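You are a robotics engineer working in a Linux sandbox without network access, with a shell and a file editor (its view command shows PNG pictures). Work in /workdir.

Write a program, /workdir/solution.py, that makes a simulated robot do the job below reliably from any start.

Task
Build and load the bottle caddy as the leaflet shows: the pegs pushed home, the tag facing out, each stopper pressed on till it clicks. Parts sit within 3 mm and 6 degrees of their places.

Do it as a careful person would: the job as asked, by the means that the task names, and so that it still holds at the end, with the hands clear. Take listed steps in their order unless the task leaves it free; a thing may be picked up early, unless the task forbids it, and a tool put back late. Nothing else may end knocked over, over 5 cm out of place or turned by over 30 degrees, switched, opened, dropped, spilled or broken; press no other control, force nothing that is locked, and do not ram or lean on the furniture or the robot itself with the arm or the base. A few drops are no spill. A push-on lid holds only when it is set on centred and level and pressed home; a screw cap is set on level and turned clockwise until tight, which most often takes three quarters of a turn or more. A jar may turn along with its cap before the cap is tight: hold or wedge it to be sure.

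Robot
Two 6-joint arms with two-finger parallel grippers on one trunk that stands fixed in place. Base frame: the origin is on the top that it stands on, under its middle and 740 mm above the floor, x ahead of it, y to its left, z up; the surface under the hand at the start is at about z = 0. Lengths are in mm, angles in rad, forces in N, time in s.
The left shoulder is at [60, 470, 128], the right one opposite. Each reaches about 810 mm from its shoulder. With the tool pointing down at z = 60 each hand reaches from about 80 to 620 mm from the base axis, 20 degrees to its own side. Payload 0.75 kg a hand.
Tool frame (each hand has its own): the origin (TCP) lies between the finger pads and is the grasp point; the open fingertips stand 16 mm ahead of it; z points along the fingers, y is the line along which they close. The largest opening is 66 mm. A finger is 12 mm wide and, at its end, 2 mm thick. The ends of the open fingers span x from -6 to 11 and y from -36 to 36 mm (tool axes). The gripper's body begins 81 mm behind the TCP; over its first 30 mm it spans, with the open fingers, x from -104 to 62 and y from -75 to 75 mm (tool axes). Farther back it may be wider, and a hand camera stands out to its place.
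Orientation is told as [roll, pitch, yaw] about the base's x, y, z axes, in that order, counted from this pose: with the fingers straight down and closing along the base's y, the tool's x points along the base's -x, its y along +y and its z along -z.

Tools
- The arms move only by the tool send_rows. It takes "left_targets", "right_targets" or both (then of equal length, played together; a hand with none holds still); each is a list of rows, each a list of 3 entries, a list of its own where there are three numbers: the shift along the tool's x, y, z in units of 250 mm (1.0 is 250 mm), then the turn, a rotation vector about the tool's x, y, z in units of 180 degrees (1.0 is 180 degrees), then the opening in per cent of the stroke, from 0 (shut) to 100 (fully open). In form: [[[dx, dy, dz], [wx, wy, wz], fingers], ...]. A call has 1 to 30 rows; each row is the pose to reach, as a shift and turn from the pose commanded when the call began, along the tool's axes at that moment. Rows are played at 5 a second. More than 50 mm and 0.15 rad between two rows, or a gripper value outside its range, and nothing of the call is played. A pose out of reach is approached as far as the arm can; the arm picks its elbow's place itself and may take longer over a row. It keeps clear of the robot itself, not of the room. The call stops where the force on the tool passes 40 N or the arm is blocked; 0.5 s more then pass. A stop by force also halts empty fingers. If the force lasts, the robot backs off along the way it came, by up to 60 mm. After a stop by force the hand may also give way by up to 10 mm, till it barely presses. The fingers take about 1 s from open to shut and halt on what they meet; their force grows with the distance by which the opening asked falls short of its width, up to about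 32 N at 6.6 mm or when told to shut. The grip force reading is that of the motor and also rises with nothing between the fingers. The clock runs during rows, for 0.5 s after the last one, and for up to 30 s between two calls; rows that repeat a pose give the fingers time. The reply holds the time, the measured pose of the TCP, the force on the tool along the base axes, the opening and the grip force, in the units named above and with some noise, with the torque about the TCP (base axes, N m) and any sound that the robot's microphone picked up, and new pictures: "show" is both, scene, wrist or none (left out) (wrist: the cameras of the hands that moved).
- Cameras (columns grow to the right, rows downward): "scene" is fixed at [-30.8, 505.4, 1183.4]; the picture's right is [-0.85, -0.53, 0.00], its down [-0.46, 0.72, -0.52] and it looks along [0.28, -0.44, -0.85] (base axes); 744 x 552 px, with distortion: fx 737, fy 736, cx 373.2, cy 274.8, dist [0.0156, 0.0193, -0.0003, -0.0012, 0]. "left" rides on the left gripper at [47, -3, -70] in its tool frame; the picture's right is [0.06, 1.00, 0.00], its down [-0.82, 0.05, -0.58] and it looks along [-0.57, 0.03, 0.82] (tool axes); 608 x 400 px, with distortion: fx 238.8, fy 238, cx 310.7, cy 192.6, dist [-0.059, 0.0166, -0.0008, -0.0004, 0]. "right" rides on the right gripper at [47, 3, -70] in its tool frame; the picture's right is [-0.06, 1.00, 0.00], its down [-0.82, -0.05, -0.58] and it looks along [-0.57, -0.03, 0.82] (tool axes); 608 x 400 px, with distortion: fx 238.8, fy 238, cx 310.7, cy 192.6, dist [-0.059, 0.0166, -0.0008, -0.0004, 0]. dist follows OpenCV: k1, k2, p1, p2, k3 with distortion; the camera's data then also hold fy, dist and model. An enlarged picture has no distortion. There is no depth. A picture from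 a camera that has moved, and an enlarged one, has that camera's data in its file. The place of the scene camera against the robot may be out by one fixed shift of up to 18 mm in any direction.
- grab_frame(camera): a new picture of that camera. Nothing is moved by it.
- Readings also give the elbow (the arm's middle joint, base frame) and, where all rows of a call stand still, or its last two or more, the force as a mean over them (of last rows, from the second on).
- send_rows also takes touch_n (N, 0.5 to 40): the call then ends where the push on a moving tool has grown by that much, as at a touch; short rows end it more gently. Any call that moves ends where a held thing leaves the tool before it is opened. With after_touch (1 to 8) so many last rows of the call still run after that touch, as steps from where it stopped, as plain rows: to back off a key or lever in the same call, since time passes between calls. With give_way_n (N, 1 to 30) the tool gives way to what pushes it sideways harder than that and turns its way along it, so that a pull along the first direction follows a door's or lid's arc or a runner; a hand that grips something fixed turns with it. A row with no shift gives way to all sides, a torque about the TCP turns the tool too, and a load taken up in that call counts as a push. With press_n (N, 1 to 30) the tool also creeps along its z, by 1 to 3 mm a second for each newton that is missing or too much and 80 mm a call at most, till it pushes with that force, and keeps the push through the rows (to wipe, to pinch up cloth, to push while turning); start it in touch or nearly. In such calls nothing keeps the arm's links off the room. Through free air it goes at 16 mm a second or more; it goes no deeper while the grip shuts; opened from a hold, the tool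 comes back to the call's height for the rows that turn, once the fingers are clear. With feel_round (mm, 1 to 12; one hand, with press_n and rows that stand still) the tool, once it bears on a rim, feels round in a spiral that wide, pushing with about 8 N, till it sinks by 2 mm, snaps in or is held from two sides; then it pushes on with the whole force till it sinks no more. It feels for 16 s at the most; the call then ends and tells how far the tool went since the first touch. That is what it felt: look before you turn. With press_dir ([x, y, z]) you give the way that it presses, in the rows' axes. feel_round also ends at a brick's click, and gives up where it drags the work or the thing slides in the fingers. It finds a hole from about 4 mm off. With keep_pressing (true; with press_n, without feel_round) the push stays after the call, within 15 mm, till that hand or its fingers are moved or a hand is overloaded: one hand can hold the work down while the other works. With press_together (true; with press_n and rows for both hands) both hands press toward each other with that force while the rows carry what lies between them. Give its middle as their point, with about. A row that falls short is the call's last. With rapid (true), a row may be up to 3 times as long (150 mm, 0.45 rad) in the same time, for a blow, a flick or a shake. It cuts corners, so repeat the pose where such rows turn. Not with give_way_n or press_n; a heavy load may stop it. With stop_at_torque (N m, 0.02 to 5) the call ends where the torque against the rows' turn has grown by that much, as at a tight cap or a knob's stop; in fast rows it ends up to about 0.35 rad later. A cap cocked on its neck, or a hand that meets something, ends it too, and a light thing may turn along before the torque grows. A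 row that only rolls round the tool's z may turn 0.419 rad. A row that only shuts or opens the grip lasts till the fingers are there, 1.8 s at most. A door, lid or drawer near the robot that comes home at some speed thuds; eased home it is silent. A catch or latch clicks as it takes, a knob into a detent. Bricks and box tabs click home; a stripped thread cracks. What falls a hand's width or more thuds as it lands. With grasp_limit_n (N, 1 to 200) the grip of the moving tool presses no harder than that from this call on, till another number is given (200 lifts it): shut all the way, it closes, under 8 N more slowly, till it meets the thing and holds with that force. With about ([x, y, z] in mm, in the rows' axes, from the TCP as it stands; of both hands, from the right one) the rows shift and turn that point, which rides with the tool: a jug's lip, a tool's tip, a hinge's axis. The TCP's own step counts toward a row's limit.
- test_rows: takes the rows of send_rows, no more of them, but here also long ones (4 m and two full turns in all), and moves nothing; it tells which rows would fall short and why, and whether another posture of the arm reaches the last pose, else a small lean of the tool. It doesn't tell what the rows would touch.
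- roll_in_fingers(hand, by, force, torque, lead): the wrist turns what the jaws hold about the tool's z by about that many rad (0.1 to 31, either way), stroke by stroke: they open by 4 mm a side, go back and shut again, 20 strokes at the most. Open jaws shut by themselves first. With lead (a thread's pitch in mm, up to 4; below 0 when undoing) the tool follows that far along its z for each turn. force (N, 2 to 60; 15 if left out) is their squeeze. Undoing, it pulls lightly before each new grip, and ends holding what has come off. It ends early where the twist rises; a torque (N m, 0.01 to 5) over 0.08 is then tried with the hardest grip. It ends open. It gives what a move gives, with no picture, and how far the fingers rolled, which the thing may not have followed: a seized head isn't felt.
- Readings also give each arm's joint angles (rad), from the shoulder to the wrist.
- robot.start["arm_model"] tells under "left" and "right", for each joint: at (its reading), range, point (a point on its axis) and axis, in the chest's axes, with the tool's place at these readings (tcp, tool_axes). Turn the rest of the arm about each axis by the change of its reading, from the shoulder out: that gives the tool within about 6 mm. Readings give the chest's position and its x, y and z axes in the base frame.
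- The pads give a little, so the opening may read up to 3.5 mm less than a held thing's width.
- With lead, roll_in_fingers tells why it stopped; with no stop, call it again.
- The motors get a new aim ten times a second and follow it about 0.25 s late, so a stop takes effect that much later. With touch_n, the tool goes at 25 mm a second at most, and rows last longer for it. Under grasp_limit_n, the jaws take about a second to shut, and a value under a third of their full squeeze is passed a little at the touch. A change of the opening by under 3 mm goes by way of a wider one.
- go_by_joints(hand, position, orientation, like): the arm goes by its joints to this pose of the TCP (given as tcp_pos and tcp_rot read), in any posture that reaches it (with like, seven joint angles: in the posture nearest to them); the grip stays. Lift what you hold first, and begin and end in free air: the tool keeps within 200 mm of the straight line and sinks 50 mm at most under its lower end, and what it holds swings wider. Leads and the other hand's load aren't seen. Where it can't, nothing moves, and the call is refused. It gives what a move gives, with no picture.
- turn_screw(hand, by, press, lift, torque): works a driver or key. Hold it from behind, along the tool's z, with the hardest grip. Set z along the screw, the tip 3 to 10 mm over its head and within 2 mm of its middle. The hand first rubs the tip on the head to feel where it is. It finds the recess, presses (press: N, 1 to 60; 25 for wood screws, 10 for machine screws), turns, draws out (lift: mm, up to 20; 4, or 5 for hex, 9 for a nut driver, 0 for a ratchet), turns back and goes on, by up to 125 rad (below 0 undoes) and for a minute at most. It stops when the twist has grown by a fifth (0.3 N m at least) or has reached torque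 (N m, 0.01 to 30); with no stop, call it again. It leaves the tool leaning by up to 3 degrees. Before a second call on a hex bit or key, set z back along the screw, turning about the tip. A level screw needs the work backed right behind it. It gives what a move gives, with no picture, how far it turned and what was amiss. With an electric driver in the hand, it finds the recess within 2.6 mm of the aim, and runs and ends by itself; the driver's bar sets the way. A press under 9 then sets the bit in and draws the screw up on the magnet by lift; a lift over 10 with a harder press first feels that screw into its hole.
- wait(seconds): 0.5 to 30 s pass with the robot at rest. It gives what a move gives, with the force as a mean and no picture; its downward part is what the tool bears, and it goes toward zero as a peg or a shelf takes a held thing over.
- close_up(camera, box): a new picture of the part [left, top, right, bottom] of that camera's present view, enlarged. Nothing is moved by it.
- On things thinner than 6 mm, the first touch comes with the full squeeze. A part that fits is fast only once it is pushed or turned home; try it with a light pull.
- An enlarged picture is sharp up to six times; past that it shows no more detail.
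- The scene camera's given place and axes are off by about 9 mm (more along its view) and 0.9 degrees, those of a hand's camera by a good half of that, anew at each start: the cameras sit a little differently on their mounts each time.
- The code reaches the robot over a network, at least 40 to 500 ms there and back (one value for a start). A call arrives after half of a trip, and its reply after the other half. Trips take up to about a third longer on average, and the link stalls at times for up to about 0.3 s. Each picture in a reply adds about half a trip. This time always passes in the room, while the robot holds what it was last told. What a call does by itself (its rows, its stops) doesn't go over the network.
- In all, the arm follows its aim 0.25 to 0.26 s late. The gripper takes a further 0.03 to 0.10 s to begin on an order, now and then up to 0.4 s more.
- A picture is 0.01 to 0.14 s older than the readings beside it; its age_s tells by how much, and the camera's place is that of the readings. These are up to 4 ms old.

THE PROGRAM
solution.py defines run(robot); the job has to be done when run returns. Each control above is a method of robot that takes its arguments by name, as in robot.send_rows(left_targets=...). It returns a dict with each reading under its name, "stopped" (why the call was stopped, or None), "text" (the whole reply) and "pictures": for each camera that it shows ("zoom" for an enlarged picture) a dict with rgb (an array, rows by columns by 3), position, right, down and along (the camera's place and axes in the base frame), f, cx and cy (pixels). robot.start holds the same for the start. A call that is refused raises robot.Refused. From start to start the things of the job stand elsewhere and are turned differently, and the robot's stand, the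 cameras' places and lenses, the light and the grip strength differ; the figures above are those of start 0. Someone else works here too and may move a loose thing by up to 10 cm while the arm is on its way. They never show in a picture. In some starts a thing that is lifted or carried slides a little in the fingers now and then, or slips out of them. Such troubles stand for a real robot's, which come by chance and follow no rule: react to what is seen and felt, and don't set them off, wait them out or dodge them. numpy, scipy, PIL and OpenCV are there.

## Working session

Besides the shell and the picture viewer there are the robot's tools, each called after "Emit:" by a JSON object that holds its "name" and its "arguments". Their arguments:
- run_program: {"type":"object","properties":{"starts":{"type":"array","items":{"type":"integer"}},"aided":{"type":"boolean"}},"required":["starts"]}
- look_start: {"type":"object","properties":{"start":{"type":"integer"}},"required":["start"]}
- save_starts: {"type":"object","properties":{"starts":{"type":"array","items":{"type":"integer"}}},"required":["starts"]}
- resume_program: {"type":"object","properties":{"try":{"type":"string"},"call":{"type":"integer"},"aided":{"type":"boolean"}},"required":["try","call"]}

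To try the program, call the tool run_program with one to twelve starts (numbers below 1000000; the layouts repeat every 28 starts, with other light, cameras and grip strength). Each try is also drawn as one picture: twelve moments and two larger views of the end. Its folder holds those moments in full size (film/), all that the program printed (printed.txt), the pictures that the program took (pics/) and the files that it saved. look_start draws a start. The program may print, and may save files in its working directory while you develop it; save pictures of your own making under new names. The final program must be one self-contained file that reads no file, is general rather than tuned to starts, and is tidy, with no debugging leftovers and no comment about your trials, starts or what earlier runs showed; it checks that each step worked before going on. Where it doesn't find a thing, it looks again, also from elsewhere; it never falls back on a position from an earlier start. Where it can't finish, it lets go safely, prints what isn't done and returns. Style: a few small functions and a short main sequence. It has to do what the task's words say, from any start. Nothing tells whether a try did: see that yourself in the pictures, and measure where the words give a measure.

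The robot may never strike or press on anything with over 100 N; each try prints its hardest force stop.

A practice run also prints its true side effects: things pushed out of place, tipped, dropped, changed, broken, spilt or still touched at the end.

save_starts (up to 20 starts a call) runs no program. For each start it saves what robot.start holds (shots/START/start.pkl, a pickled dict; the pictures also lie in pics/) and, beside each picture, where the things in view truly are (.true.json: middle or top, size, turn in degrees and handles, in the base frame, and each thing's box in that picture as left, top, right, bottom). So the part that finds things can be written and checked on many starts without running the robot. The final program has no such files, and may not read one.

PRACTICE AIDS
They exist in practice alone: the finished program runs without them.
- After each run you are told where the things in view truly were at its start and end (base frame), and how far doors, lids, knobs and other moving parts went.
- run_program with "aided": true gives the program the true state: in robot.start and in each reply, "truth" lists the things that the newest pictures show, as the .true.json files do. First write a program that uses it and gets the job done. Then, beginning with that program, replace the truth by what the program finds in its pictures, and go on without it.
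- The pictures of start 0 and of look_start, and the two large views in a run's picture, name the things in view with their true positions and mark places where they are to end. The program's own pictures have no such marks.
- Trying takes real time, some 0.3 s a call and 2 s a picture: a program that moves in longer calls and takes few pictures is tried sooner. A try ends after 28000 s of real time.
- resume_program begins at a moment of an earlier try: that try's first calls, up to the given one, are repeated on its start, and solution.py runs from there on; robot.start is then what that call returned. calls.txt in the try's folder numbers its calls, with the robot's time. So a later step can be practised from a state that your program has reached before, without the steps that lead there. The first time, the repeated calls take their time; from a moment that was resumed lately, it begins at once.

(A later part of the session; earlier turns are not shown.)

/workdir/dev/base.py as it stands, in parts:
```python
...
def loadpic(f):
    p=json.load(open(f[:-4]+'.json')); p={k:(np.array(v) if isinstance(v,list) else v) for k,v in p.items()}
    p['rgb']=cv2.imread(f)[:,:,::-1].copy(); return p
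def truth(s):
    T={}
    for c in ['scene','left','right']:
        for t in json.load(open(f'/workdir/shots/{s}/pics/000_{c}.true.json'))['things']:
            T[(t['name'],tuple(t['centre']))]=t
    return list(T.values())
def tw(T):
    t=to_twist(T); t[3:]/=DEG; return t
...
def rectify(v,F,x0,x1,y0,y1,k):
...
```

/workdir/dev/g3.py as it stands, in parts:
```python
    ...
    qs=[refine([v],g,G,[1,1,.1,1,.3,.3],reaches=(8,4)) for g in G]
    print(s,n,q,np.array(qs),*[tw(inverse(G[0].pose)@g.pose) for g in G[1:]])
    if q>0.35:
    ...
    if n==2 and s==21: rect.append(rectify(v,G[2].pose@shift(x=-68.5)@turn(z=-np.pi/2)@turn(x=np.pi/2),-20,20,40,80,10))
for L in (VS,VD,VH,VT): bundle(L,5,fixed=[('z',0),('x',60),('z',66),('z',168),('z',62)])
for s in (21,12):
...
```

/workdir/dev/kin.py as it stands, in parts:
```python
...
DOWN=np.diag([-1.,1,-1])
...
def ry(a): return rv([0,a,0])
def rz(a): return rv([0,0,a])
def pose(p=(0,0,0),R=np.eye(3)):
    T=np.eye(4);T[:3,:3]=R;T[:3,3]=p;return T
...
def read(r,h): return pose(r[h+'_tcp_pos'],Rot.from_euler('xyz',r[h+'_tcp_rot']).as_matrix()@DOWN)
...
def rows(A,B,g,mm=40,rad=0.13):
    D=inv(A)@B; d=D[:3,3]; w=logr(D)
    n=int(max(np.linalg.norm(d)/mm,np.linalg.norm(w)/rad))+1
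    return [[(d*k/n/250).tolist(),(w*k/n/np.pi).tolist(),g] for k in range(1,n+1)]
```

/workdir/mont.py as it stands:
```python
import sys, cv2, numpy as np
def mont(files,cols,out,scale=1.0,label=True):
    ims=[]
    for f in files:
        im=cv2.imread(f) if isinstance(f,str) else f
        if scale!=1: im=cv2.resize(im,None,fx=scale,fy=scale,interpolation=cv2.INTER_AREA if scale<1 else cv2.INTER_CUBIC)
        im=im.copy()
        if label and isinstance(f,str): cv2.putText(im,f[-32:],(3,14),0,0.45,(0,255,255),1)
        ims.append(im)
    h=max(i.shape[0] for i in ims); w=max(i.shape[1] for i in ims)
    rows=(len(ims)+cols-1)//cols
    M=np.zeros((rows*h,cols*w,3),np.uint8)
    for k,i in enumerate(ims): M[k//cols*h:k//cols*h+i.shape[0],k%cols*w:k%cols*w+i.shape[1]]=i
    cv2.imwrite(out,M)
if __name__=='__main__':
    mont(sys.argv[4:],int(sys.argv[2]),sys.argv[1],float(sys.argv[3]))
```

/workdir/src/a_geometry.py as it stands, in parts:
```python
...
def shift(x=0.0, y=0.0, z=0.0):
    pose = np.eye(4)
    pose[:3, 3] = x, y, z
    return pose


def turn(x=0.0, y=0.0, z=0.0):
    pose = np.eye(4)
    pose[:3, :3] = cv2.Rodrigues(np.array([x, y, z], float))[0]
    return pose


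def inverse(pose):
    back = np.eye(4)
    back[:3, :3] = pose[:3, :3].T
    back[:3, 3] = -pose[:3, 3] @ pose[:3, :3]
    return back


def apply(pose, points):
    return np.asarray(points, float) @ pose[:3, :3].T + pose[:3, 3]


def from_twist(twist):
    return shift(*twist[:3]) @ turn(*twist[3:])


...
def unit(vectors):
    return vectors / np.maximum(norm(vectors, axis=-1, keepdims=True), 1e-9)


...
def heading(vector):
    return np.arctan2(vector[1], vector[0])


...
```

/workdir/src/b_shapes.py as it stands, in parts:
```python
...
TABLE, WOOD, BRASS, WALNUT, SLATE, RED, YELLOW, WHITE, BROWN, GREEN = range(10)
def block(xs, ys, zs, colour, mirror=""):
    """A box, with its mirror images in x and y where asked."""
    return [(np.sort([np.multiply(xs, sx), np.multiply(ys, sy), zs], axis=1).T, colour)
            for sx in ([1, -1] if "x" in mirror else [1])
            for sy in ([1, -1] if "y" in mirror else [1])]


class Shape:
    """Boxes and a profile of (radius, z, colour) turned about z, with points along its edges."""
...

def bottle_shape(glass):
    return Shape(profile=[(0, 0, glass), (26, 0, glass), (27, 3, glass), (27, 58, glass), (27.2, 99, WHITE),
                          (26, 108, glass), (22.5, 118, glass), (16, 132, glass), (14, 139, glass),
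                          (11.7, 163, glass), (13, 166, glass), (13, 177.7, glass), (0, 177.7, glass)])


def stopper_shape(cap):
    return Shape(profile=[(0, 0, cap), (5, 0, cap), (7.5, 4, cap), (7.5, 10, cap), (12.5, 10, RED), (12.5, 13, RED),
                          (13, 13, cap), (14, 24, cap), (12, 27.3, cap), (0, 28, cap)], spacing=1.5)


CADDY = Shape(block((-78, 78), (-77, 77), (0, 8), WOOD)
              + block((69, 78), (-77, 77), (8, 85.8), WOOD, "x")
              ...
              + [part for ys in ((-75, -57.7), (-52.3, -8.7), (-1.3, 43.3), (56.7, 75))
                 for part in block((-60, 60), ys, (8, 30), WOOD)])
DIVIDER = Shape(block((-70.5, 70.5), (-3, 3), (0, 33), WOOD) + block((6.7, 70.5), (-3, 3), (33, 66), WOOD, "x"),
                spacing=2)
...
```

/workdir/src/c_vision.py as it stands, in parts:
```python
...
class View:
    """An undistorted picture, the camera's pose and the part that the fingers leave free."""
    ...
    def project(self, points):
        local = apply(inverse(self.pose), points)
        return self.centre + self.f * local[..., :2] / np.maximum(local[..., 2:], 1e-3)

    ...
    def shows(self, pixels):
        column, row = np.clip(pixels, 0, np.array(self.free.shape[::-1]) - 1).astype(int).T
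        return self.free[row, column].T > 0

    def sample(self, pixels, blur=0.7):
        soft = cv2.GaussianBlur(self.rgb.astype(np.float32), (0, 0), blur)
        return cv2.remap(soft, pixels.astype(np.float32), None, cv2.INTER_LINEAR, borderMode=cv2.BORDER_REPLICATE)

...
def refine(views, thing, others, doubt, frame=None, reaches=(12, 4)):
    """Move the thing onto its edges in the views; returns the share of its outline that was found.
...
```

View /workdir/v/a.png

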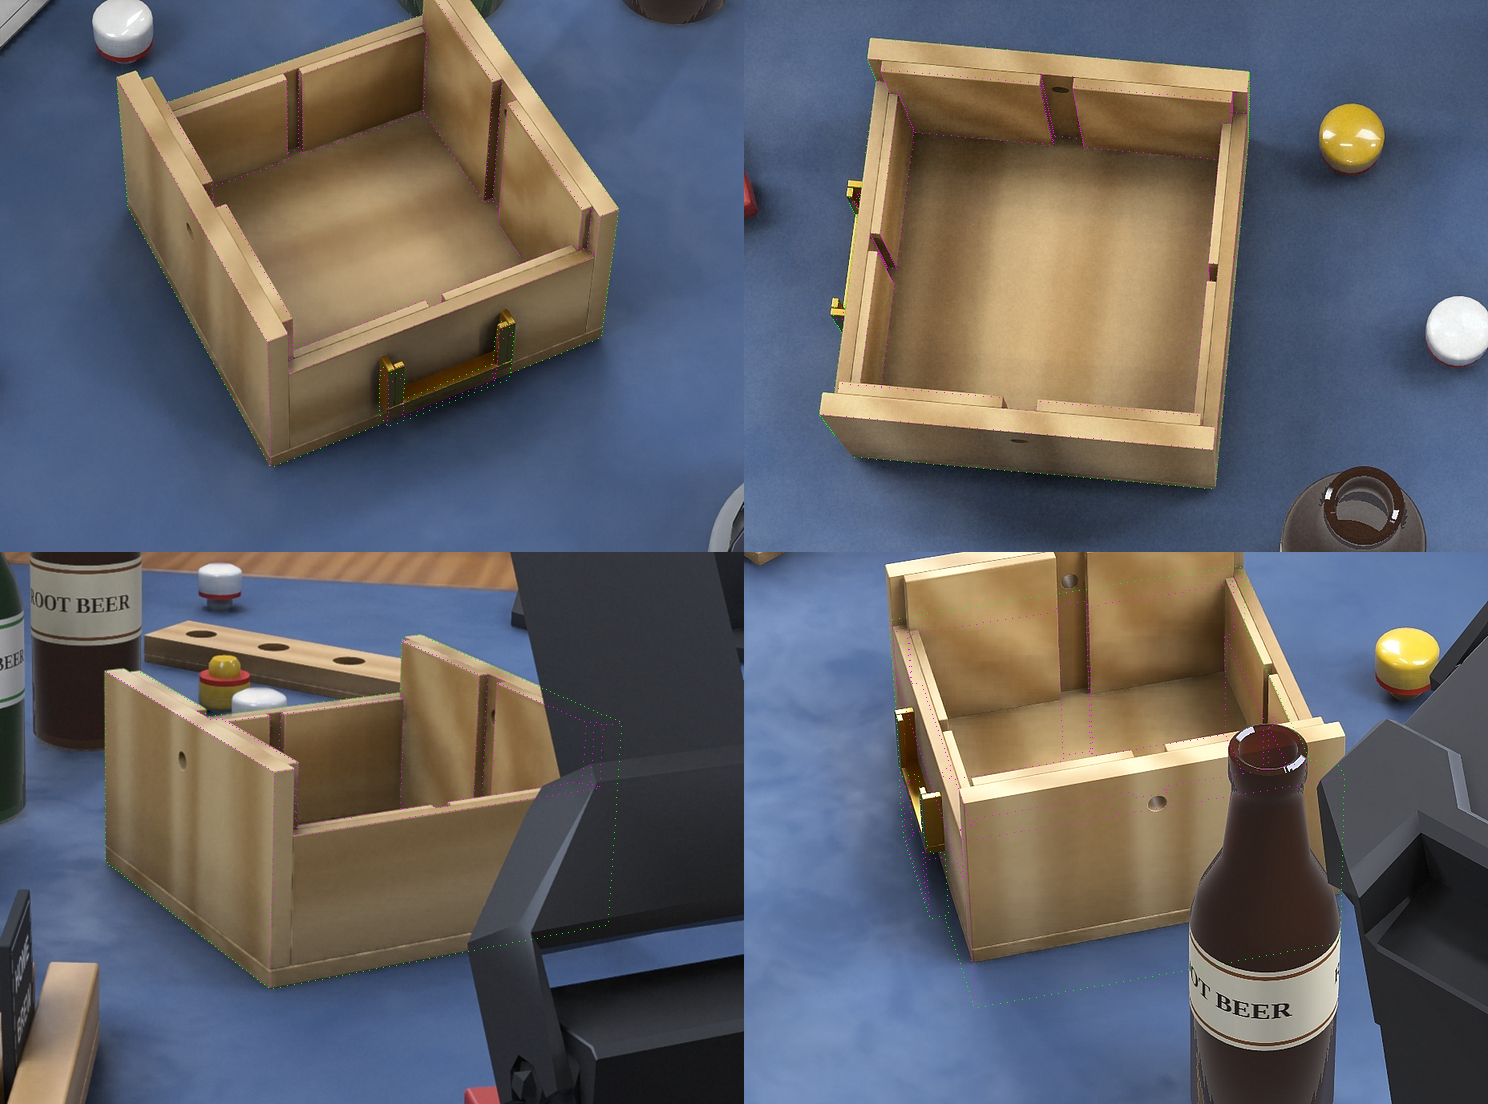

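```bash
cd /workdir/dev; rm -f ../v/a.png; sed -i '$d' g3.py; sed -i 's/^    print(s,n,q/    #print(s,n,q/; s/^for L in (VS/#&/' g3.py; cat >> g3.py <<'E'
def facing(v,t): return t.pose@turn(z=heading(apply(inverse(t.pose),v.pose[:3,3]))+np.pi/2)@turn(x=np.pi/2)
TT=[x for x in map(thing_of,truth(21)) if x]
v=View(loadpic('/workdir/runs/004_start21/pics/001_zoom.png'));c=TT[0];P0=c.pose;refine([v],c,[],[15,15,15,1,1,1],reaches=(90,30,12,4));CAM=P0@inverse(c.pose)@v.pose
r2=[]
for n,name,k,box in((6,'small green bottle',1,(-35,35,-5,190,4)),(8,'white stopper',0,(-18,18,-4,32,12)),(6,'yellow stopper',0,(-18,18,-4,32,12))):
    v=View(loadpic(f'/workdir/runs/004_start21/pics/00{n}_zoom.png'),CAM); t=[t for t in TT if t.name==name][k]
    print(refine([v],t,TT,[2,2,2,.01,.01,.01]),tw(t.pose)); r2.append(rectify(v,facing(v,t),*box))
TT=[x for x in map(thing_of,truth(1)) if x]
v=View(loadpic('/workdir/runs/004_start1/pics/001_zoom.png'));c=TT[0];P0=c.pose;refine([v],c,[],[15,15,15,1,1,1],reaches=(90,30,12,4));CAM=P0@inverse(c.pose)@v.pose
v=View(loadpic('/workdir/runs/004_start1/pics/004_zoom.png'),CAM);t=[t for t in TT if t.shape is PEG][0];print(refine([v],t,TT,[.1,3,3,3,.01,.01]),tw(t.pose))
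r2.append(rectify(v,facing(v,t),-12,12,-12,38,12))
M=np.zeros((870,2010,3),np.uint8)
for im,(x,y) in zip([rect[2],rect[1],rect[3],*r2],[(0,0),(600,0),(600,410),(1000,0),(1285,0),(1285,435),(1720,0)]): M[y:y+im.shape[0],x:x+im.shape[1]]=im
cv2.imwrite('/workdir/v/a.png',M)
E
python3 g3.py
```

```text
0.42718446601941745 [384.63  -9.49   1.78   0.    -0.   -58.  ]
0.47058823529411764 [ 344.39 -431.64   -1.42    0.      0.    -52.  ]
0.7435897435897436 [ 300.41 -206.19   28.56   40.49  175.39    0.  ]
0.45925925925925926 [ 154.36  162.1     9.   -105.67   35.91  105.67]
```

View /workdir/v/a.png

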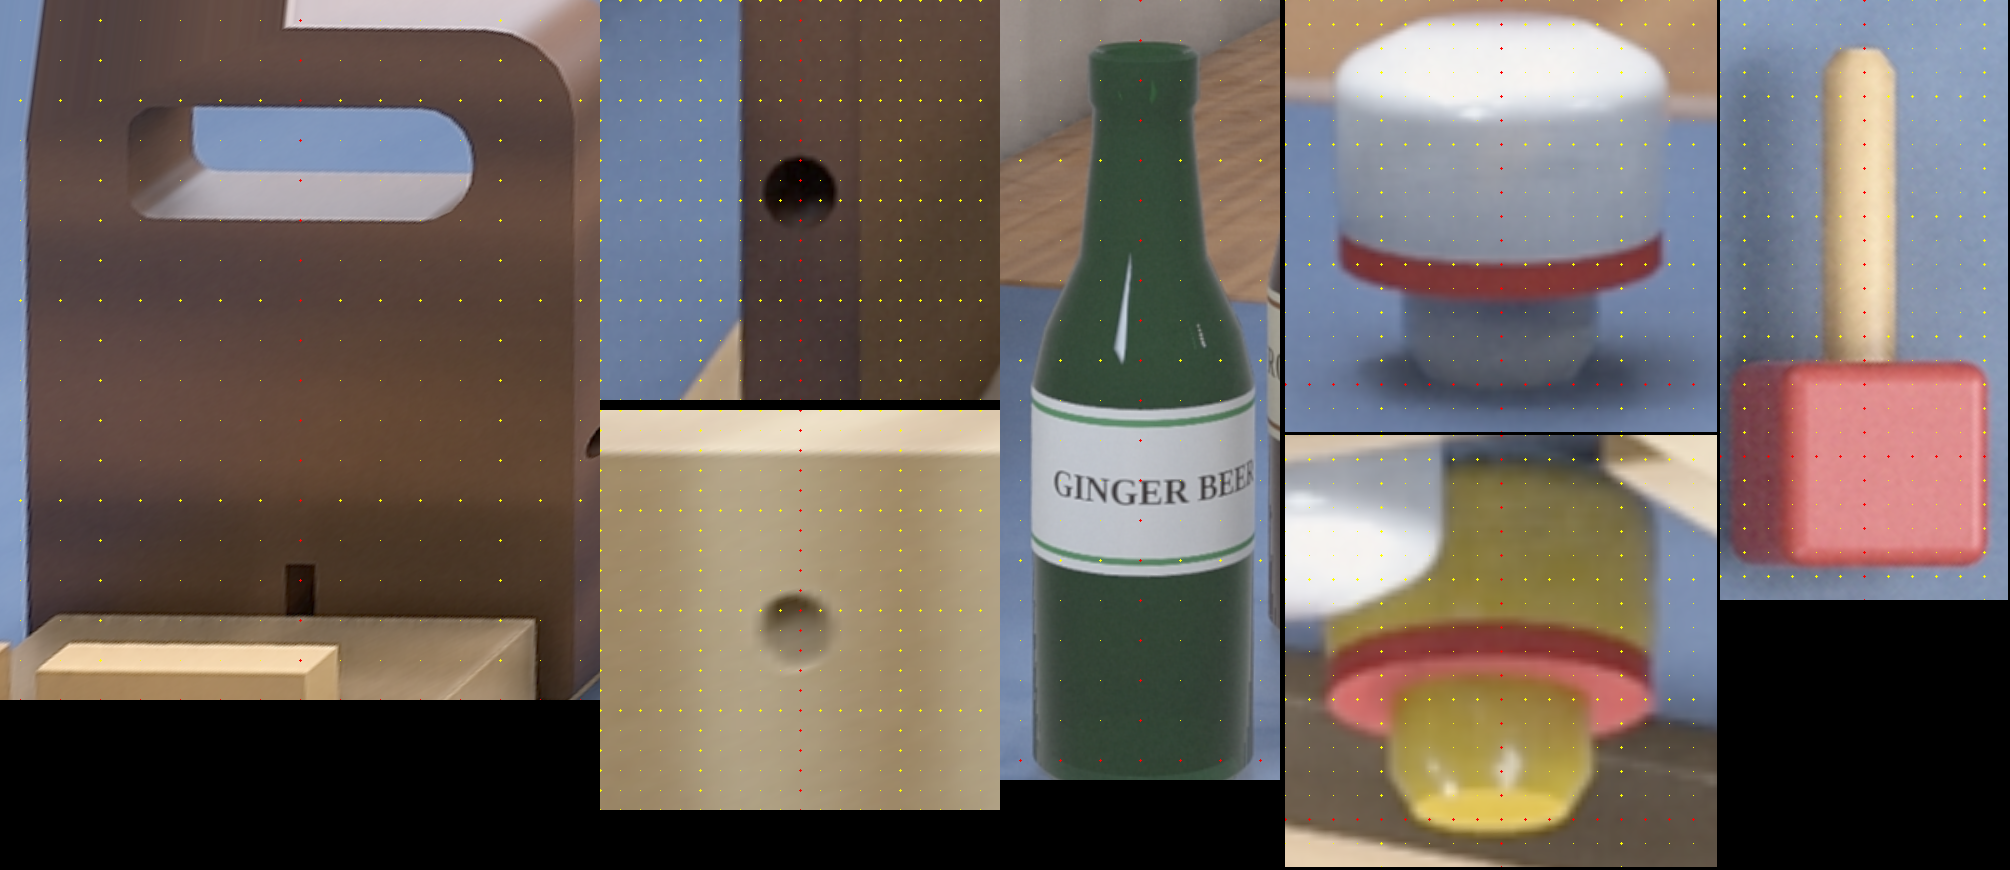

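```bash
cd /workdir; python3 - <<'E'
s=open('src/b_shapes.py').read()
a=s.index('def bottle_shape');b=s.index('CADDY = ')
s=s[:a]+'''def bottle_shape(glass):
    return Shape(profile=[(0, 0, glass), (26, 0, glass), (27.4, 2.5, glass), (27.5, 55, glass), (27.6, 95, WHITE),
                          (26.4, 101, glass), (23.8, 110, glass), (15.5, 126, glass), (12.1, 163, glass),
                          (13.3, 165, glass), (13.3, 177.8, glass), (0, 177.8, glass)])


def stopper_shape(cap):
    return Shape(profile=[(0, 0, cap), (6, 0, cap), (8.4, 4, cap), (8.4, 10, cap), (13.5, 10, RED), (13.6, 13, RED),
                          (13.9, 25, cap), (12, 27.5, cap), (0, 28, cap)], spacing=1.5)


'''+s[b:]
a=s.index('DIVIDER = ');b=s.index('STRIP = ')
s=s[:a]+'''DIVIDER = Shape(block((-70.3, 70.3), (-2.95, 2.95), (0, 33), WOOD)
                + block((6.9, 70.3), (-2.95, 2.95), (33, 66), WOOD, "x"), spacing=2)
HANDLE = Shape(block((3.7, 68.3), (-6, 6), (0, 34), WALNUT, "x") + block((-68.3, 68.3), (-6, 6), (34, 120), WALNUT)
               + block((43, 68.3), (-6, 6), (120, 148), WALNUT, "x") + block((-60, 60), (-6, 6), (148, 168), WALNUT),
               spacing=2, blind=lambda p: ((abs(p[:, 0]) > 48) & (p[:, 2] > 147))
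               | ((abs(abs(p[:, 0]) - 38) < 6) & (abs(p[:, 2] - 134) < 15)))
TAG = Shape(block((-24.9, 24.9), (-1.95, 1.95), (0, 62), SLATE), spacing=1.5)
PEG = Shape(block((-8.65, 8.65), (-8.65, 8.65), (-8.65, 8.65), RED),
            [(3, 8.6, WOOD), (3, 32, WOOD), (1.8, 34, WOOD), (0, 34, WOOD)], spacing=1.2)
'''+s[b:]
s=s.replace("ys, (8, 30)","ys, (8, 29.6)")
open('src/b_shapes.py','w').write(s)
E
cat > solution.py <<'E'
import sys,pickle,time; sys.path.insert(0,'/workdir/dev')
from kin import *
def proj(c,P):
    d=np.array(P,float)-c['position']
    return np.array([c['cx']+c['f']*(d@c['right'])/(d@c['along']),c['cy']+c['f']*(d@c['down'])/(d@c['along'])]), c['f']/(d@c['along'])
def run(robot):
    log=[]; h='left'; C=read(robot.start,h); c=robot.start['pictures']['scene']
    def go(T,g=100,hold=0,**k):
        nonlocal C
        R=rows(C,T,g); R+=[R[-1]]*hold
        r=robot.send_rows(**{h+'_targets':R},**k); C=T
        log.append(('go',T,r)); print(g,r['left_gripper_width'],end='; ')
    def cu():
        u,s=proj(c,C[:3,3]-C[:3,2]*110); r=150*s
        log.append(('scene',C,robot.close_up(camera='scene',box=[int(max(0,u[0]-r*1.35)),int(max(0,u[1]-r)),int(min(744,u[0]+r*1.35)),int(min(552,u[1]+r))])))
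    go(pose([330,100,260],DOWN)); go(pose([400,520,260],DOWN))
    for yaw,g in((0,100),(-90,100),(-90,0)):
        go(pose([400,520,50],rz(np.radians(yaw))@DOWN),g,6); cu()
    go(pose([380,520,100],DOWN))
    for g in (0,10,20,35,50,65,80,100):
        go(pose([340,520,70],ry(0.45)@DOWN),g,6,show='wrist')
        log.append(('zoom',g,robot.close_up(camera='left',box=[190,100,430,258])))
    pickle.dump((robot.start,log),open('log.pkl','wb'))
E
```

```text
(no output)
```

Emit:
{"name": "run_program", "arguments": {"starts": [11]}}

```text
start 11: the program ran to its end; ended at 43 s after 25 calls; force stops 0; side effects: none; picture: runs/007_start11/film.png
truly, at the start (base frame, mm): bottle caddy middle [255.0, 97.0, 43.0], turned -93.0 degrees; cross divider middle [284.0, 283.0, 41.0], turned 20.0 degrees; handle board middle [336.0, 302.0, 92.0], turned -70.0 degrees; chalk tag middle [238.0, 266.0, 39.0], turned -70.0 degrees; locking peg middle [451.0, 212.0, 9.0], turned -130.0 degrees; locking peg middle [236.0, 536.0, 9.0], turned -99.0 degrees; small brown bottle middle [530.0, -282.0, 89.0], turned -146.0 degrees; small brown bottle middle [66.0, -72.0, 89.0], turned 90.0 degrees; small green bottle middle [231.0, -135.0, 89.0], turned 110.0 degrees; small green bottle middle [417.0, 103.0, 89.0], turned -20.0 degrees; white stopper middle [545.0, -145.0, 14.0], turned -93.0 degrees; white stopper middle [125.0, -302.0, 14.0], turned -123.0 degrees; slotted board stand middle [289.0, 285.0, 15.0], turned -70.0 degrees; leaflet middle [597.0, 160.0, 133.0], turned -89.0 degrees; stopper block middle [288.0, -315.0, 8.0], turned -90.0 degrees
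truly, at the end (base frame, mm): bottle caddy middle [255.0, 97.0, 43.0], turned -93.0 degrees; cross divider middle [284.0, 283.0, 41.0], turned 20.0 degrees; handle board middle [336.0, 302.0, 92.0], turned -70.0 degrees; chalk tag middle [238.0, 266.0, 39.0], turned -70.0 degrees; locking peg middle [451.0, 212.0, 9.0], turned -130.0 degrees; locking peg middle [236.0, 536.0, 9.0], turned -99.0 degrees; small brown bottle middle [530.0, -282.0, 89.0], turned -146.0 degrees; small brown bottle middle [66.0, -72.0, 89.0], turned 90.0 degrees; small green bottle middle [231.0, -135.0, 89.0], turned 110.0 degrees; small green bottle middle [417.0, 103.0, 89.0], turned -20.0 degrees; yellow stopper middle [190.0, -228.0, 14.0], turned 33.0 degrees; white stopper middle [545.0, -145.0, 14.0], turned -93.0 degrees; white stopper middle [125.0, -302.0, 14.0], turned -123.0 degrees; slotted board stand middle [289.0, 285.0, 15.0], turned -70.0 degrees; dial thermometer middle [288.0, 825.0, 43.0], turned -90.0 degrees; thermometer block middle [288.0, 825.0, 33.0], turned -90.0 degrees
100 65.9; 100 65.9; 100 65.9; 100 65.9; 0 0.0; 100 65.9; 0 0.0; 10 6.1; 20 12.9; 35 23.0; 50 33.1; 65 42.9; 80 53.0; 100 65.9;
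```

```bash
cd /workdir/dev; rm -f ../v/a.png; cat >> base.py <<'E'
def readpose(r,h):
    M=shift(*r[h+'_tcp_pos']); M[:3,:3]=Rotation.from_euler('xyz',r[h+'_tcp_rot']).as_matrix(); return M@DOWN
E
cat > g4.py <<'E'
from base import *
s,log=pickle.load(open('/workdir/runs/007_start11/log.pkl','rb'))
ims=[]
for i,(k,T,r) in enumerate(log):
    if k=='go': M=readpose(r,'left')
    if k=='scene':
        v=View(r['pictures']['zoom'])
        ims.append(rectify(v,M@turn(z=0 if not ims else np.pi/2)@turn(x=-np.pi/2),-130,110,-40,260,2.6))
mont(ims,3,'/workdir/v/a.png')
E
python3 g4.py
```

```text
(no output)
```

View /workdir/v/a.png

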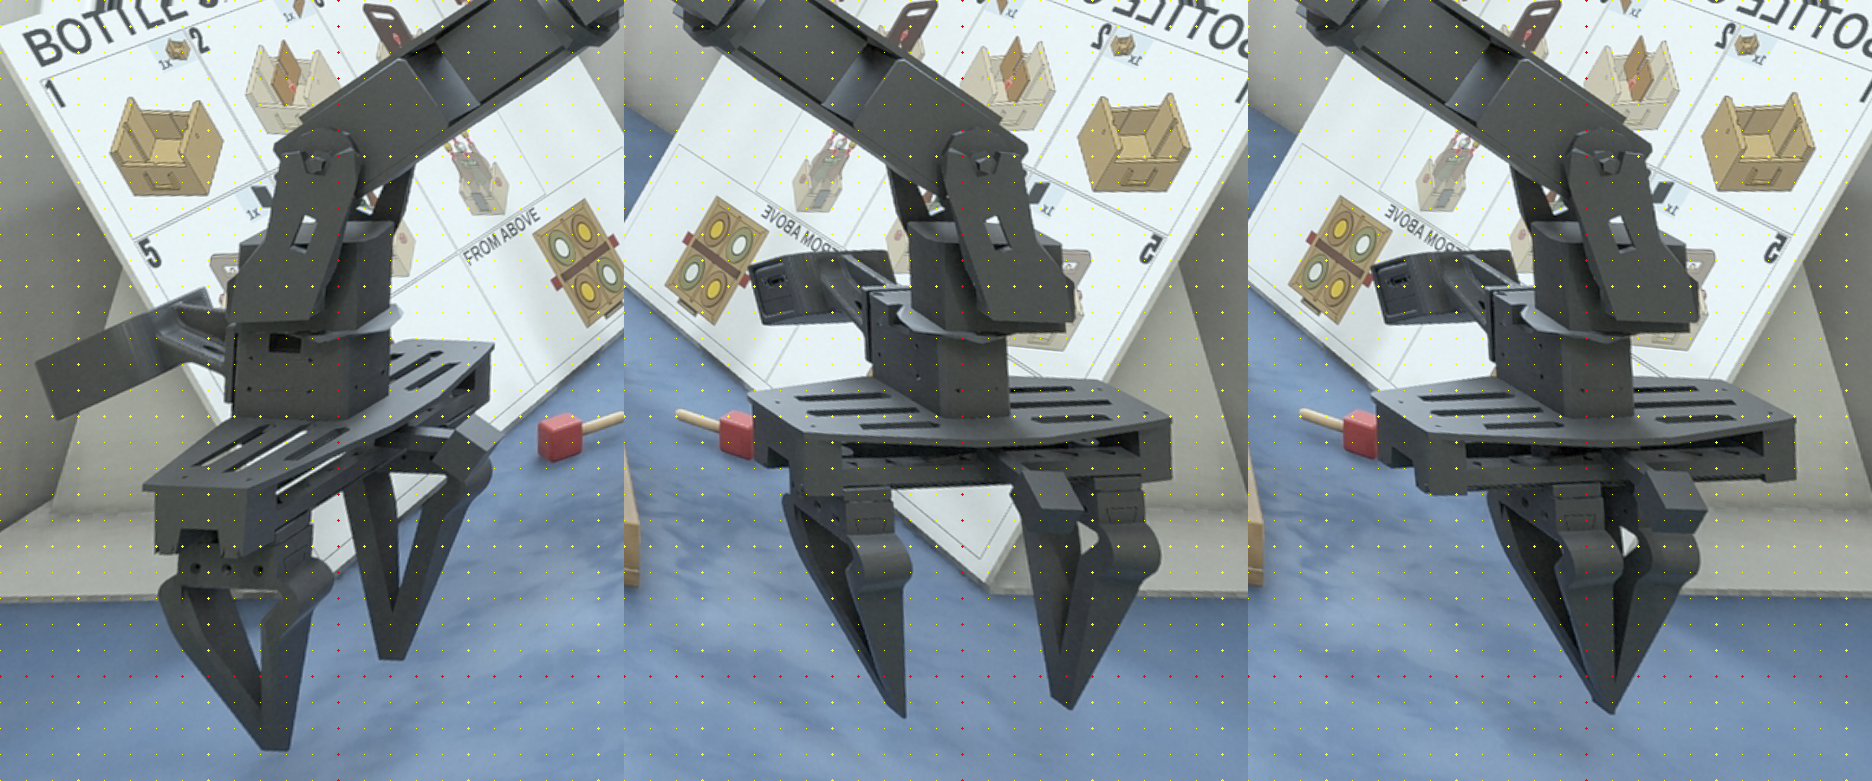

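```bash
cd /workdir/dev; rm -f ../v/a.png; cat > g5.py <<'E'
from base import *
from scipy.optimize import least_squares
s,log=pickle.load(open('/workdir/runs/007_start11/log.pkl','rb'))
VV=[]
for i,(k,T,r) in enumerate(log):
    if k=='go': M=readpose(r,'left'); w=r['left_gripper_width']
    if k=='go' and r.get('pictures') or k=='zoom':
        v=View(list(r['pictures'].values())[0]); v.pose=inverse(M)@v.told; VV.append((v,w))
print(tw(VV[0][0].pose),VV[0][0].pose)
ims=[np.ascontiguousarray((255*(v.rgb[:,:,::-1]/255)**.6).astype(np.uint8)) for v,w in VV]
for im in ims:
    for x in range(0,608,20):
        for y in range(0,400,20): cv2.circle(im,(x,y),1 if x%100==0 and y%100==0 else 0,(0,255,255),-1)
print(VV[0][0].f,VV[0][0].centre,VV[1][0].f,VV[1][0].centre)
mont([ims[i] for i in (0,6,14,1,7,15)],3,'/workdir/v/a.png')
E
python3 g5.py
```

```text
[ 46.94  -2.01 -69.72 -28.1  -26.38  83.78] [[  0.06  -0.82  -0.57  46.94]
 [  1.     0.05   0.03  -2.01]
 [ -0.    -0.57   0.82 -69.72]
 [  0.     0.     0.     1.  ]]
238.8 [310.7 192.6] 585.6 [305.6 232.5]
```

View /workdir/v/a.png

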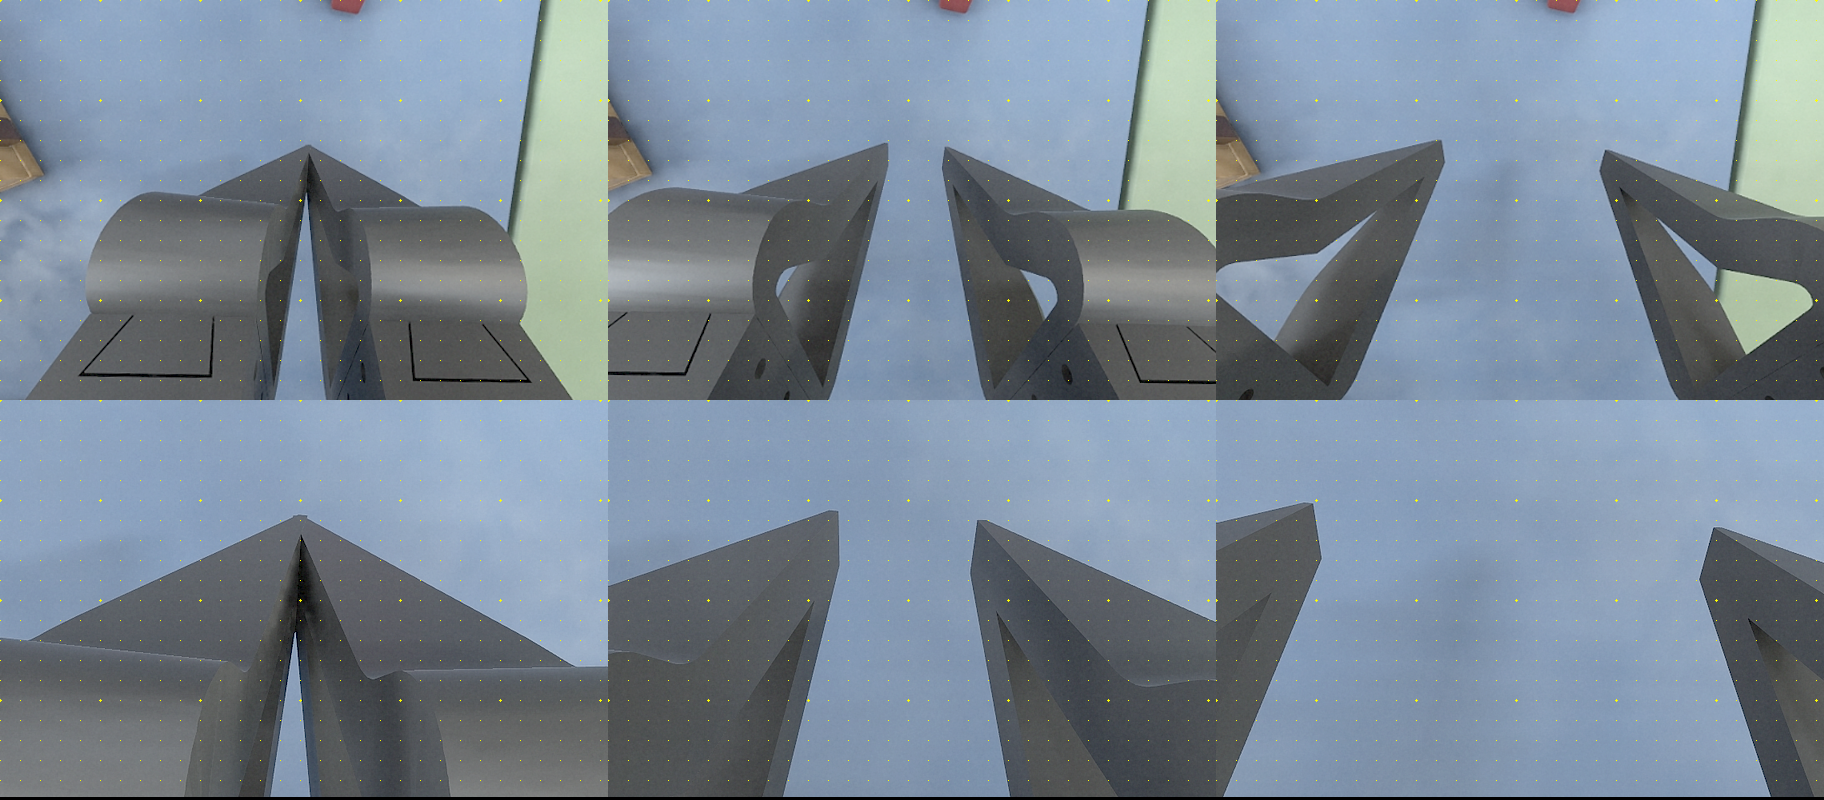

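```bash
cd /workdir/dev; rm -f ../v/a.png; head -8 g5.py > g6.py; cat >> g6.py <<'E'
P=np.array([[30,26,-42],[6,.5,16],[6,-1,16],[-6,-1,16],[-30,4,-40.]])
def eqs(v,w,P,reach):
    out=[]
    for sg in(1,-1):
        Q=(P+[0,w/2,0])*[1,sg,1]
        for k,n in((0,40),(2,6),(3,40)):
            t=(np.arange(n)+.7)/(n+.4)*(.6 if k==0 else 1 if k==2 else .9)
            X=Q[k]+t[:,None]*(Q[k+1]-Q[k]); u=v.project(X); d=unit(v.project(Q[k+1])-v.project(Q[k]))
            nn=np.tile(np.array([-d[1],d[0]])*sg,(n,1))
            ok=v.shows(u)
            if not ok.any(): continue
            st=np.arange(-reach,reach+.1,.25); L=v.sample(u[ok][:,None]+st[:,None]*nn[ok][:,None]).mean(2); g=L[:,4:]-L[:,:-4]
            g=g*(L[:,:-4]<130)
            for tt,uu,gg in zip(t[ok],u[ok],g):
                if gg.max()>6: out.append((sg,k,tt,*(uu+nn[0]*st[2:-2][gg.argmax()]),*nn[0]))
    return np.array(out)
def res(v,w,P,E,T):
    k=E[:,1].astype(int); X=P[k]+E[:,2:3]*(P[k+1]-P[k])+[0,w/2,0]; X[:,1]*=E[:,0]
    return ((v.project(apply(T,X))-E[:,3:5])*E[:,5:7]).sum(1)
obs=[(15,1,2,(499,127)),(15,1,3,(484,179)),(15,-1,2,(97,103)),(15,-1,3,(105,158)),(7,1,2,(370,120)),(7,1,3,(363,172)),(7,-1,2,(230,111)),(7,-1,3,(231,164))]
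def unpack(x):
    Q=x[:15].reshape(5,3); return Q,from_twist([0,x[15],0,x[16],0,x[17]])
x=np.r_[P.ravel(),0,0,0];x0=x.copy()
def f0(x):
    Q,T=unpack(x); D=Q-P
    return np.r_[np.concatenate([VV[i][0].project(apply(T,(Q[k]+[0,VV[i][1]/2,0])*[1,sg,1]))-u for i,sg,k,u in obs]),(D-D[2]).ravel()*.3,x[16:]*100]
x=least_squares(f0,x).x; x0=x.copy()
for reach in(16,8,4,2):
    Q,T=unpack(x); EE=[]
    for v,w in VV:
        p=v.pose; v.pose=inverse(T)@p; EE.append(eqs(v,w,Q,reach)); v.pose=p
    sol=least_squares(lambda x:np.r_[np.concatenate([res(v,w,unpack(x)[0],E,unpack(x)[1]) for (v,w),E in list(zip(VV,EE))[2:]]),(x-x0)*.1],x,loss='soft_l1',f_scale=.3); x=sol.x
print(unpack(x)[0],tw(unpack(x)[1]),np.median(abs(sol.fun)))
Q=unpack(x)[0]; R=[]
for s in range(28):
    st=pickle.load(open(f'/workdir/shots/{s}/start.pkl','rb'))
    for h in('left','right'):
        v=View(st['pictures'][h]); p=inverse(readpose(st,h))@v.told; y=np.zeros(6); w=st[h+'_gripper_width']
        F=shift(*p[:3,3]); TT=lambda y:F@from_twist(y)@inverse(F)
        for reach in(25,12,5,2):
            v.pose=inverse(TT(y))@p; E=eqs(v,w,Q,reach); v.pose=p
            sol=least_squares(lambda y:np.r_[res(v,w,Q,E,TT(y)),y*[.1,.1,.1,30,30,30]],y,loss='soft_l1',f_scale=.3); y=sol.x
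        R.append(np.r_[y[:3],y[3:]/DEG,np.median(abs(sol.fun)),len(E),p[:3,3],v.f,*v.centre,apply(TT(y),Q[2:4].mean(0)*[1,0,1])])
R=np.array(R); print(R[:12]); ok=R[:,6]<.2; print(ok.sum(),R[ok].mean(0),R[ok].std(0),sep='\n')
E
python3 g6.py
```

```text
[[ 26.52  25.04 -40.08]
 [  5.48   1.12  19.09]
 [  7.13  -1.99  19.71]
 [ -2.26  -0.23  20.35]
 [-23.32   5.71 -37.42]] [ 0.   -0.71  0.   -0.03  0.   -0.82] 0.37271832469105304
[[-19.09  -4.13  10.66  -3.31   8.76  -0.91   0.36 106.    46.54  -2.9  -69.54 238.8  310.7  192.6   -2.43   1.81  36.03]
 [ -4.63   6.17   8.39   1.26   0.21   2.58   0.29  96.    47.59   2.35 -70.07 238.8  310.7  192.6   -1.67   2.16  28.49]
 [ -2.39  15.56 -12.34   6.14   6.38   4.63   0.45 120.    48.06  -3.57 -69.42 238.8  310.7  192.6   10.51   2.45  11.88]
 [  4.21  14.98   4.36   5.4   -7.43   4.58   0.39  84.    47.42   3.23 -70.02 238.8  310.7  192.6   -3.83   2.79  16.98]
 [ -5.88 -22.85  -7.89  -6.01   6.21  -6.14   0.23 128.    47.44  -4.   -69.44 238.8  310.7  192.6    7.61  -9.02  15.28]
 [ -7.79  -0.66  -6.4   -0.8    6.02  -0.73   0.77 137.    47.62   3.34 -70.41 238.8  310.7  192.6    4.35   1.16  17.91]
 [ -7.89  -5.18 -12.83  -1.96   7.27  -2.43   0.31  85.    48.1   -3.43 -69.33 238.8  310.7  192.6    6.46  -0.35  12.05]
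 [  0.89   8.7   11.01   5.65  -9.64   2.44   0.58  92.    47.35   3.46 -70.11 238.8  310.7  192.6  -10.71  -1.97  21.4 ]
 [ -0.72   1.99 -11.4    0.22   0.95  -1.27   0.27 115.    46.48  -3.87 -69.4  238.8  310.7  192.6    3.29   2.6    9.36]
 [  5.25  -0.56 -12.29   0.08   0.01  -0.31   0.2  109.    48.09   2.86 -70.45 238.8  310.7  192.6    7.68  -0.43   7.74]
 [  7.34   3.06 -18.93  -0.4   -0.23   0.81   0.26  98.    46.48  -1.83 -69.31 238.8  310.7  192.6    9.4    3.06   0.92]
 [ -0.63  -7.54 -11.    -0.62   0.24   0.24   0.28 118.    47.07   2.28 -70.41 238.8  310.7  192.6    2.19  -6.75   9.24]]
0
[nan nan nan nan nan nan nan nan nan nan nan nan nan nan nan nan nan]
[nan nan nan nan nan nan nan nan nan nan nan nan nan nan nan nan nan]/workdir/dev/g6.py:52: RuntimeWarning: Mean of empty slice.
  R=np.array(R); print(R[:12]); ok=R[:,6]<.2; print(ok.sum(),R[ok].mean(0),R[ok].std(0),sep='\n')
numpy/_core/_methods.py:136: RuntimeWarning: invalid value encountered in divide
  ret = um.true_divide(
numpy/_core/_methods.py:222: RuntimeWarning: Degrees of freedom <= 0 for slice
  ret = _var(a, axis=axis, dtype=dtype, out=out, ddof=ddof,
numpy/_core/_methods.py:180: RuntimeWarning: invalid value encountered in divide
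  arrmean = um.true_divide(arrmean, div, out=arrmean,
numpy/_core/_methods.py:211: RuntimeWarning: invalid value encountered in divide
  ret = um.true_divide(
```

```bash
cd /workdir/dev; head -7 g5.py > g7.py; cat >> g7.py <<'E'
def corners(v):
    g=v.sample(np.dstack(np.meshgrid(np.arange(0,608,.25),np.arange(0,390,.25))))[...,2]
    th=(np.median(g[100:300,1000:1400])+45)/2
    m=(g<th).astype(np.uint8); m[:300]=0
    cs=[c for c in cv2.findContours(m,cv2.RETR_EXTERNAL,cv2.CHAIN_APPROX_NONE)[0] if len(c)>500]
    out=[]
    for c in sorted(cs,key=lambda c:c[:,0,0].mean()):
        p=cv2.approxPolyDP(c,4,True)[:,0]/4; out.append(p[(p[:,1]<230)])
    return out
for v,w in VV[3::2]: print(w,*[c.tolist() for c in corners(v)])
E
python3 g7.py
```

```text
  File "/workdir/dev/g7.py", line 8
    def corners(v):
IndentationError: expected an indented block after 'if' statement on line 7
```

```bash
cd /workdir/dev; (head -8 g5.py; tail -n +8 g7.py) > g8.py; sed -n 7,9p g8.py; python3 g8.py
```

```text
    if k=='go' and r.get('pictures') or k=='zoom':
        v=View(list(r['pictures'].values())[0]); v.pose=inverse(M)@v.told; VV.append((v,w))
def corners(v):
6.1 [[281.5, 114.25], [271.5, 113.5], [0.25, 226.5], [280.0, 168.25]] [[317.75, 117.0], [313.25, 171.5], [328.25, 117.75]]
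12.9 [[260.0, 112.75], [251.5, 111.75], [0.0, 207.5], [259.75, 167.0]] [[339.0, 118.5], [333.25, 172.25], [349.75, 119.0]]
23.0 [[229.0, 110.75], [218.25, 110.75], [0.0, 185.25], [230.75, 165.25]] [[369.0, 120.0], [361.75, 173.5], [607.75, 221.5], [378.25, 120.0]]
33.1 [[198.25, 109.0], [188.25, 108.75], [0.0, 166.75], [201.75, 164.25]] [[399.25, 121.75], [390.0, 174.0], [607.75, 204.5], [408.5, 122.0]]
42.9 [[167.75, 107.5], [156.75, 107.0], [0.0, 150.75], [172.5, 162.5]] [[429.0, 123.5], [418.5, 176.75], [607.75, 189.5], [437.25, 123.5]]
53.0 [[136.25, 105.5], [127.25, 104.75], [0.0, 137.5], [143.25, 160.75]] [[459.0, 125.0], [446.75, 179.0], [607.75, 176.75], [466.0, 125.0]]
65.9 [[95.5, 103.0], [84.5, 103.0], [0.0, 122.25], [105.0, 158.5], [97.25, 106.5]] [[497.75, 127.25], [482.75, 179.0], [607.75, 162.5], [507.5, 128.0]]
```

```bash
cd /workdir/dev; python3 - <<'E'
s=open('g6.py').read()
s=s.replace("x=least_squares(f0,x).x; x0=x.copy()","x=least_squares(f0,x,diff_step=None,x_scale='jac').x; x0=x.copy(); print(f0(x),unpack(x)[0])").replace("in(16,8,4,2)","in(40,20,8,4,2)")
s=s.replace("(x-x0)*.1],x,loss='soft_l1',f_scale=.3); x=sol.x","(x-x0)*.1,f0(x)[:16]*3],x,loss='soft_l1',f_scale=reach/4,x_scale='jac'); x=sol.x; print(reach,np.median(abs(sol.fun)))")
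s=s.replace("Q=unpack(x)[0]; R=[]","""Q,T=unpack(x); R=[]; ims=[]
for i in (6,14,15):
    v,w=VV[i]; im=v.rgb[:,:,::-1].copy()
    for sg in(1,-1): cv2.polylines(im,[v.project(apply(T,(Q+[0,w/2,0])*[1,sg,1])).round().astype(int)],False,(0,255,0))
    for e in EE[i]: cv2.circle(im,e[3:5].round().astype(int),1,(0,0,255))
    ims.append(im)
mont(ims,3,'/workdir/v/a.png'); sys.exit()""")
open('g6.py','w').write(s)
E
python3 g6.py
```

```text
[-0.83  0.17 -0.21  0.1  -0.86  0.34 -0.09 -0.46  0.52 -0.71  0.56 -0.09  0.51  0.13  0.45  0.52 -0.   -0.    0.    0.    0.    0.    0.    0.    0.    0.6   0.01  0.07 -0.    0.    0.   -1.02  0.01] [[ 31.52  26.98 -38.2 ]
 [  7.52   1.48  19.8 ]
 [  7.52  -0.02  19.8 ]
 [ -2.48   0.    20.04]
 [-28.48   4.98 -36.2 ]]
40 0.6152496579810895
20 0.5737300619310117
8 0.5690671204444335
4 0.5430228837403959
2 0.46145327483156734
[[ 30.35   4.4  -39.73]
 [ -0.71  -6.19   9.6 ]
 [  7.39  -0.07  20.16]
 [ -2.33  -0.12  19.76]
 [-37.42   7.65 -59.45]] [ 0.   -0.92  0.   -0.97  0.   -0.31] 0.46145327483156734
```

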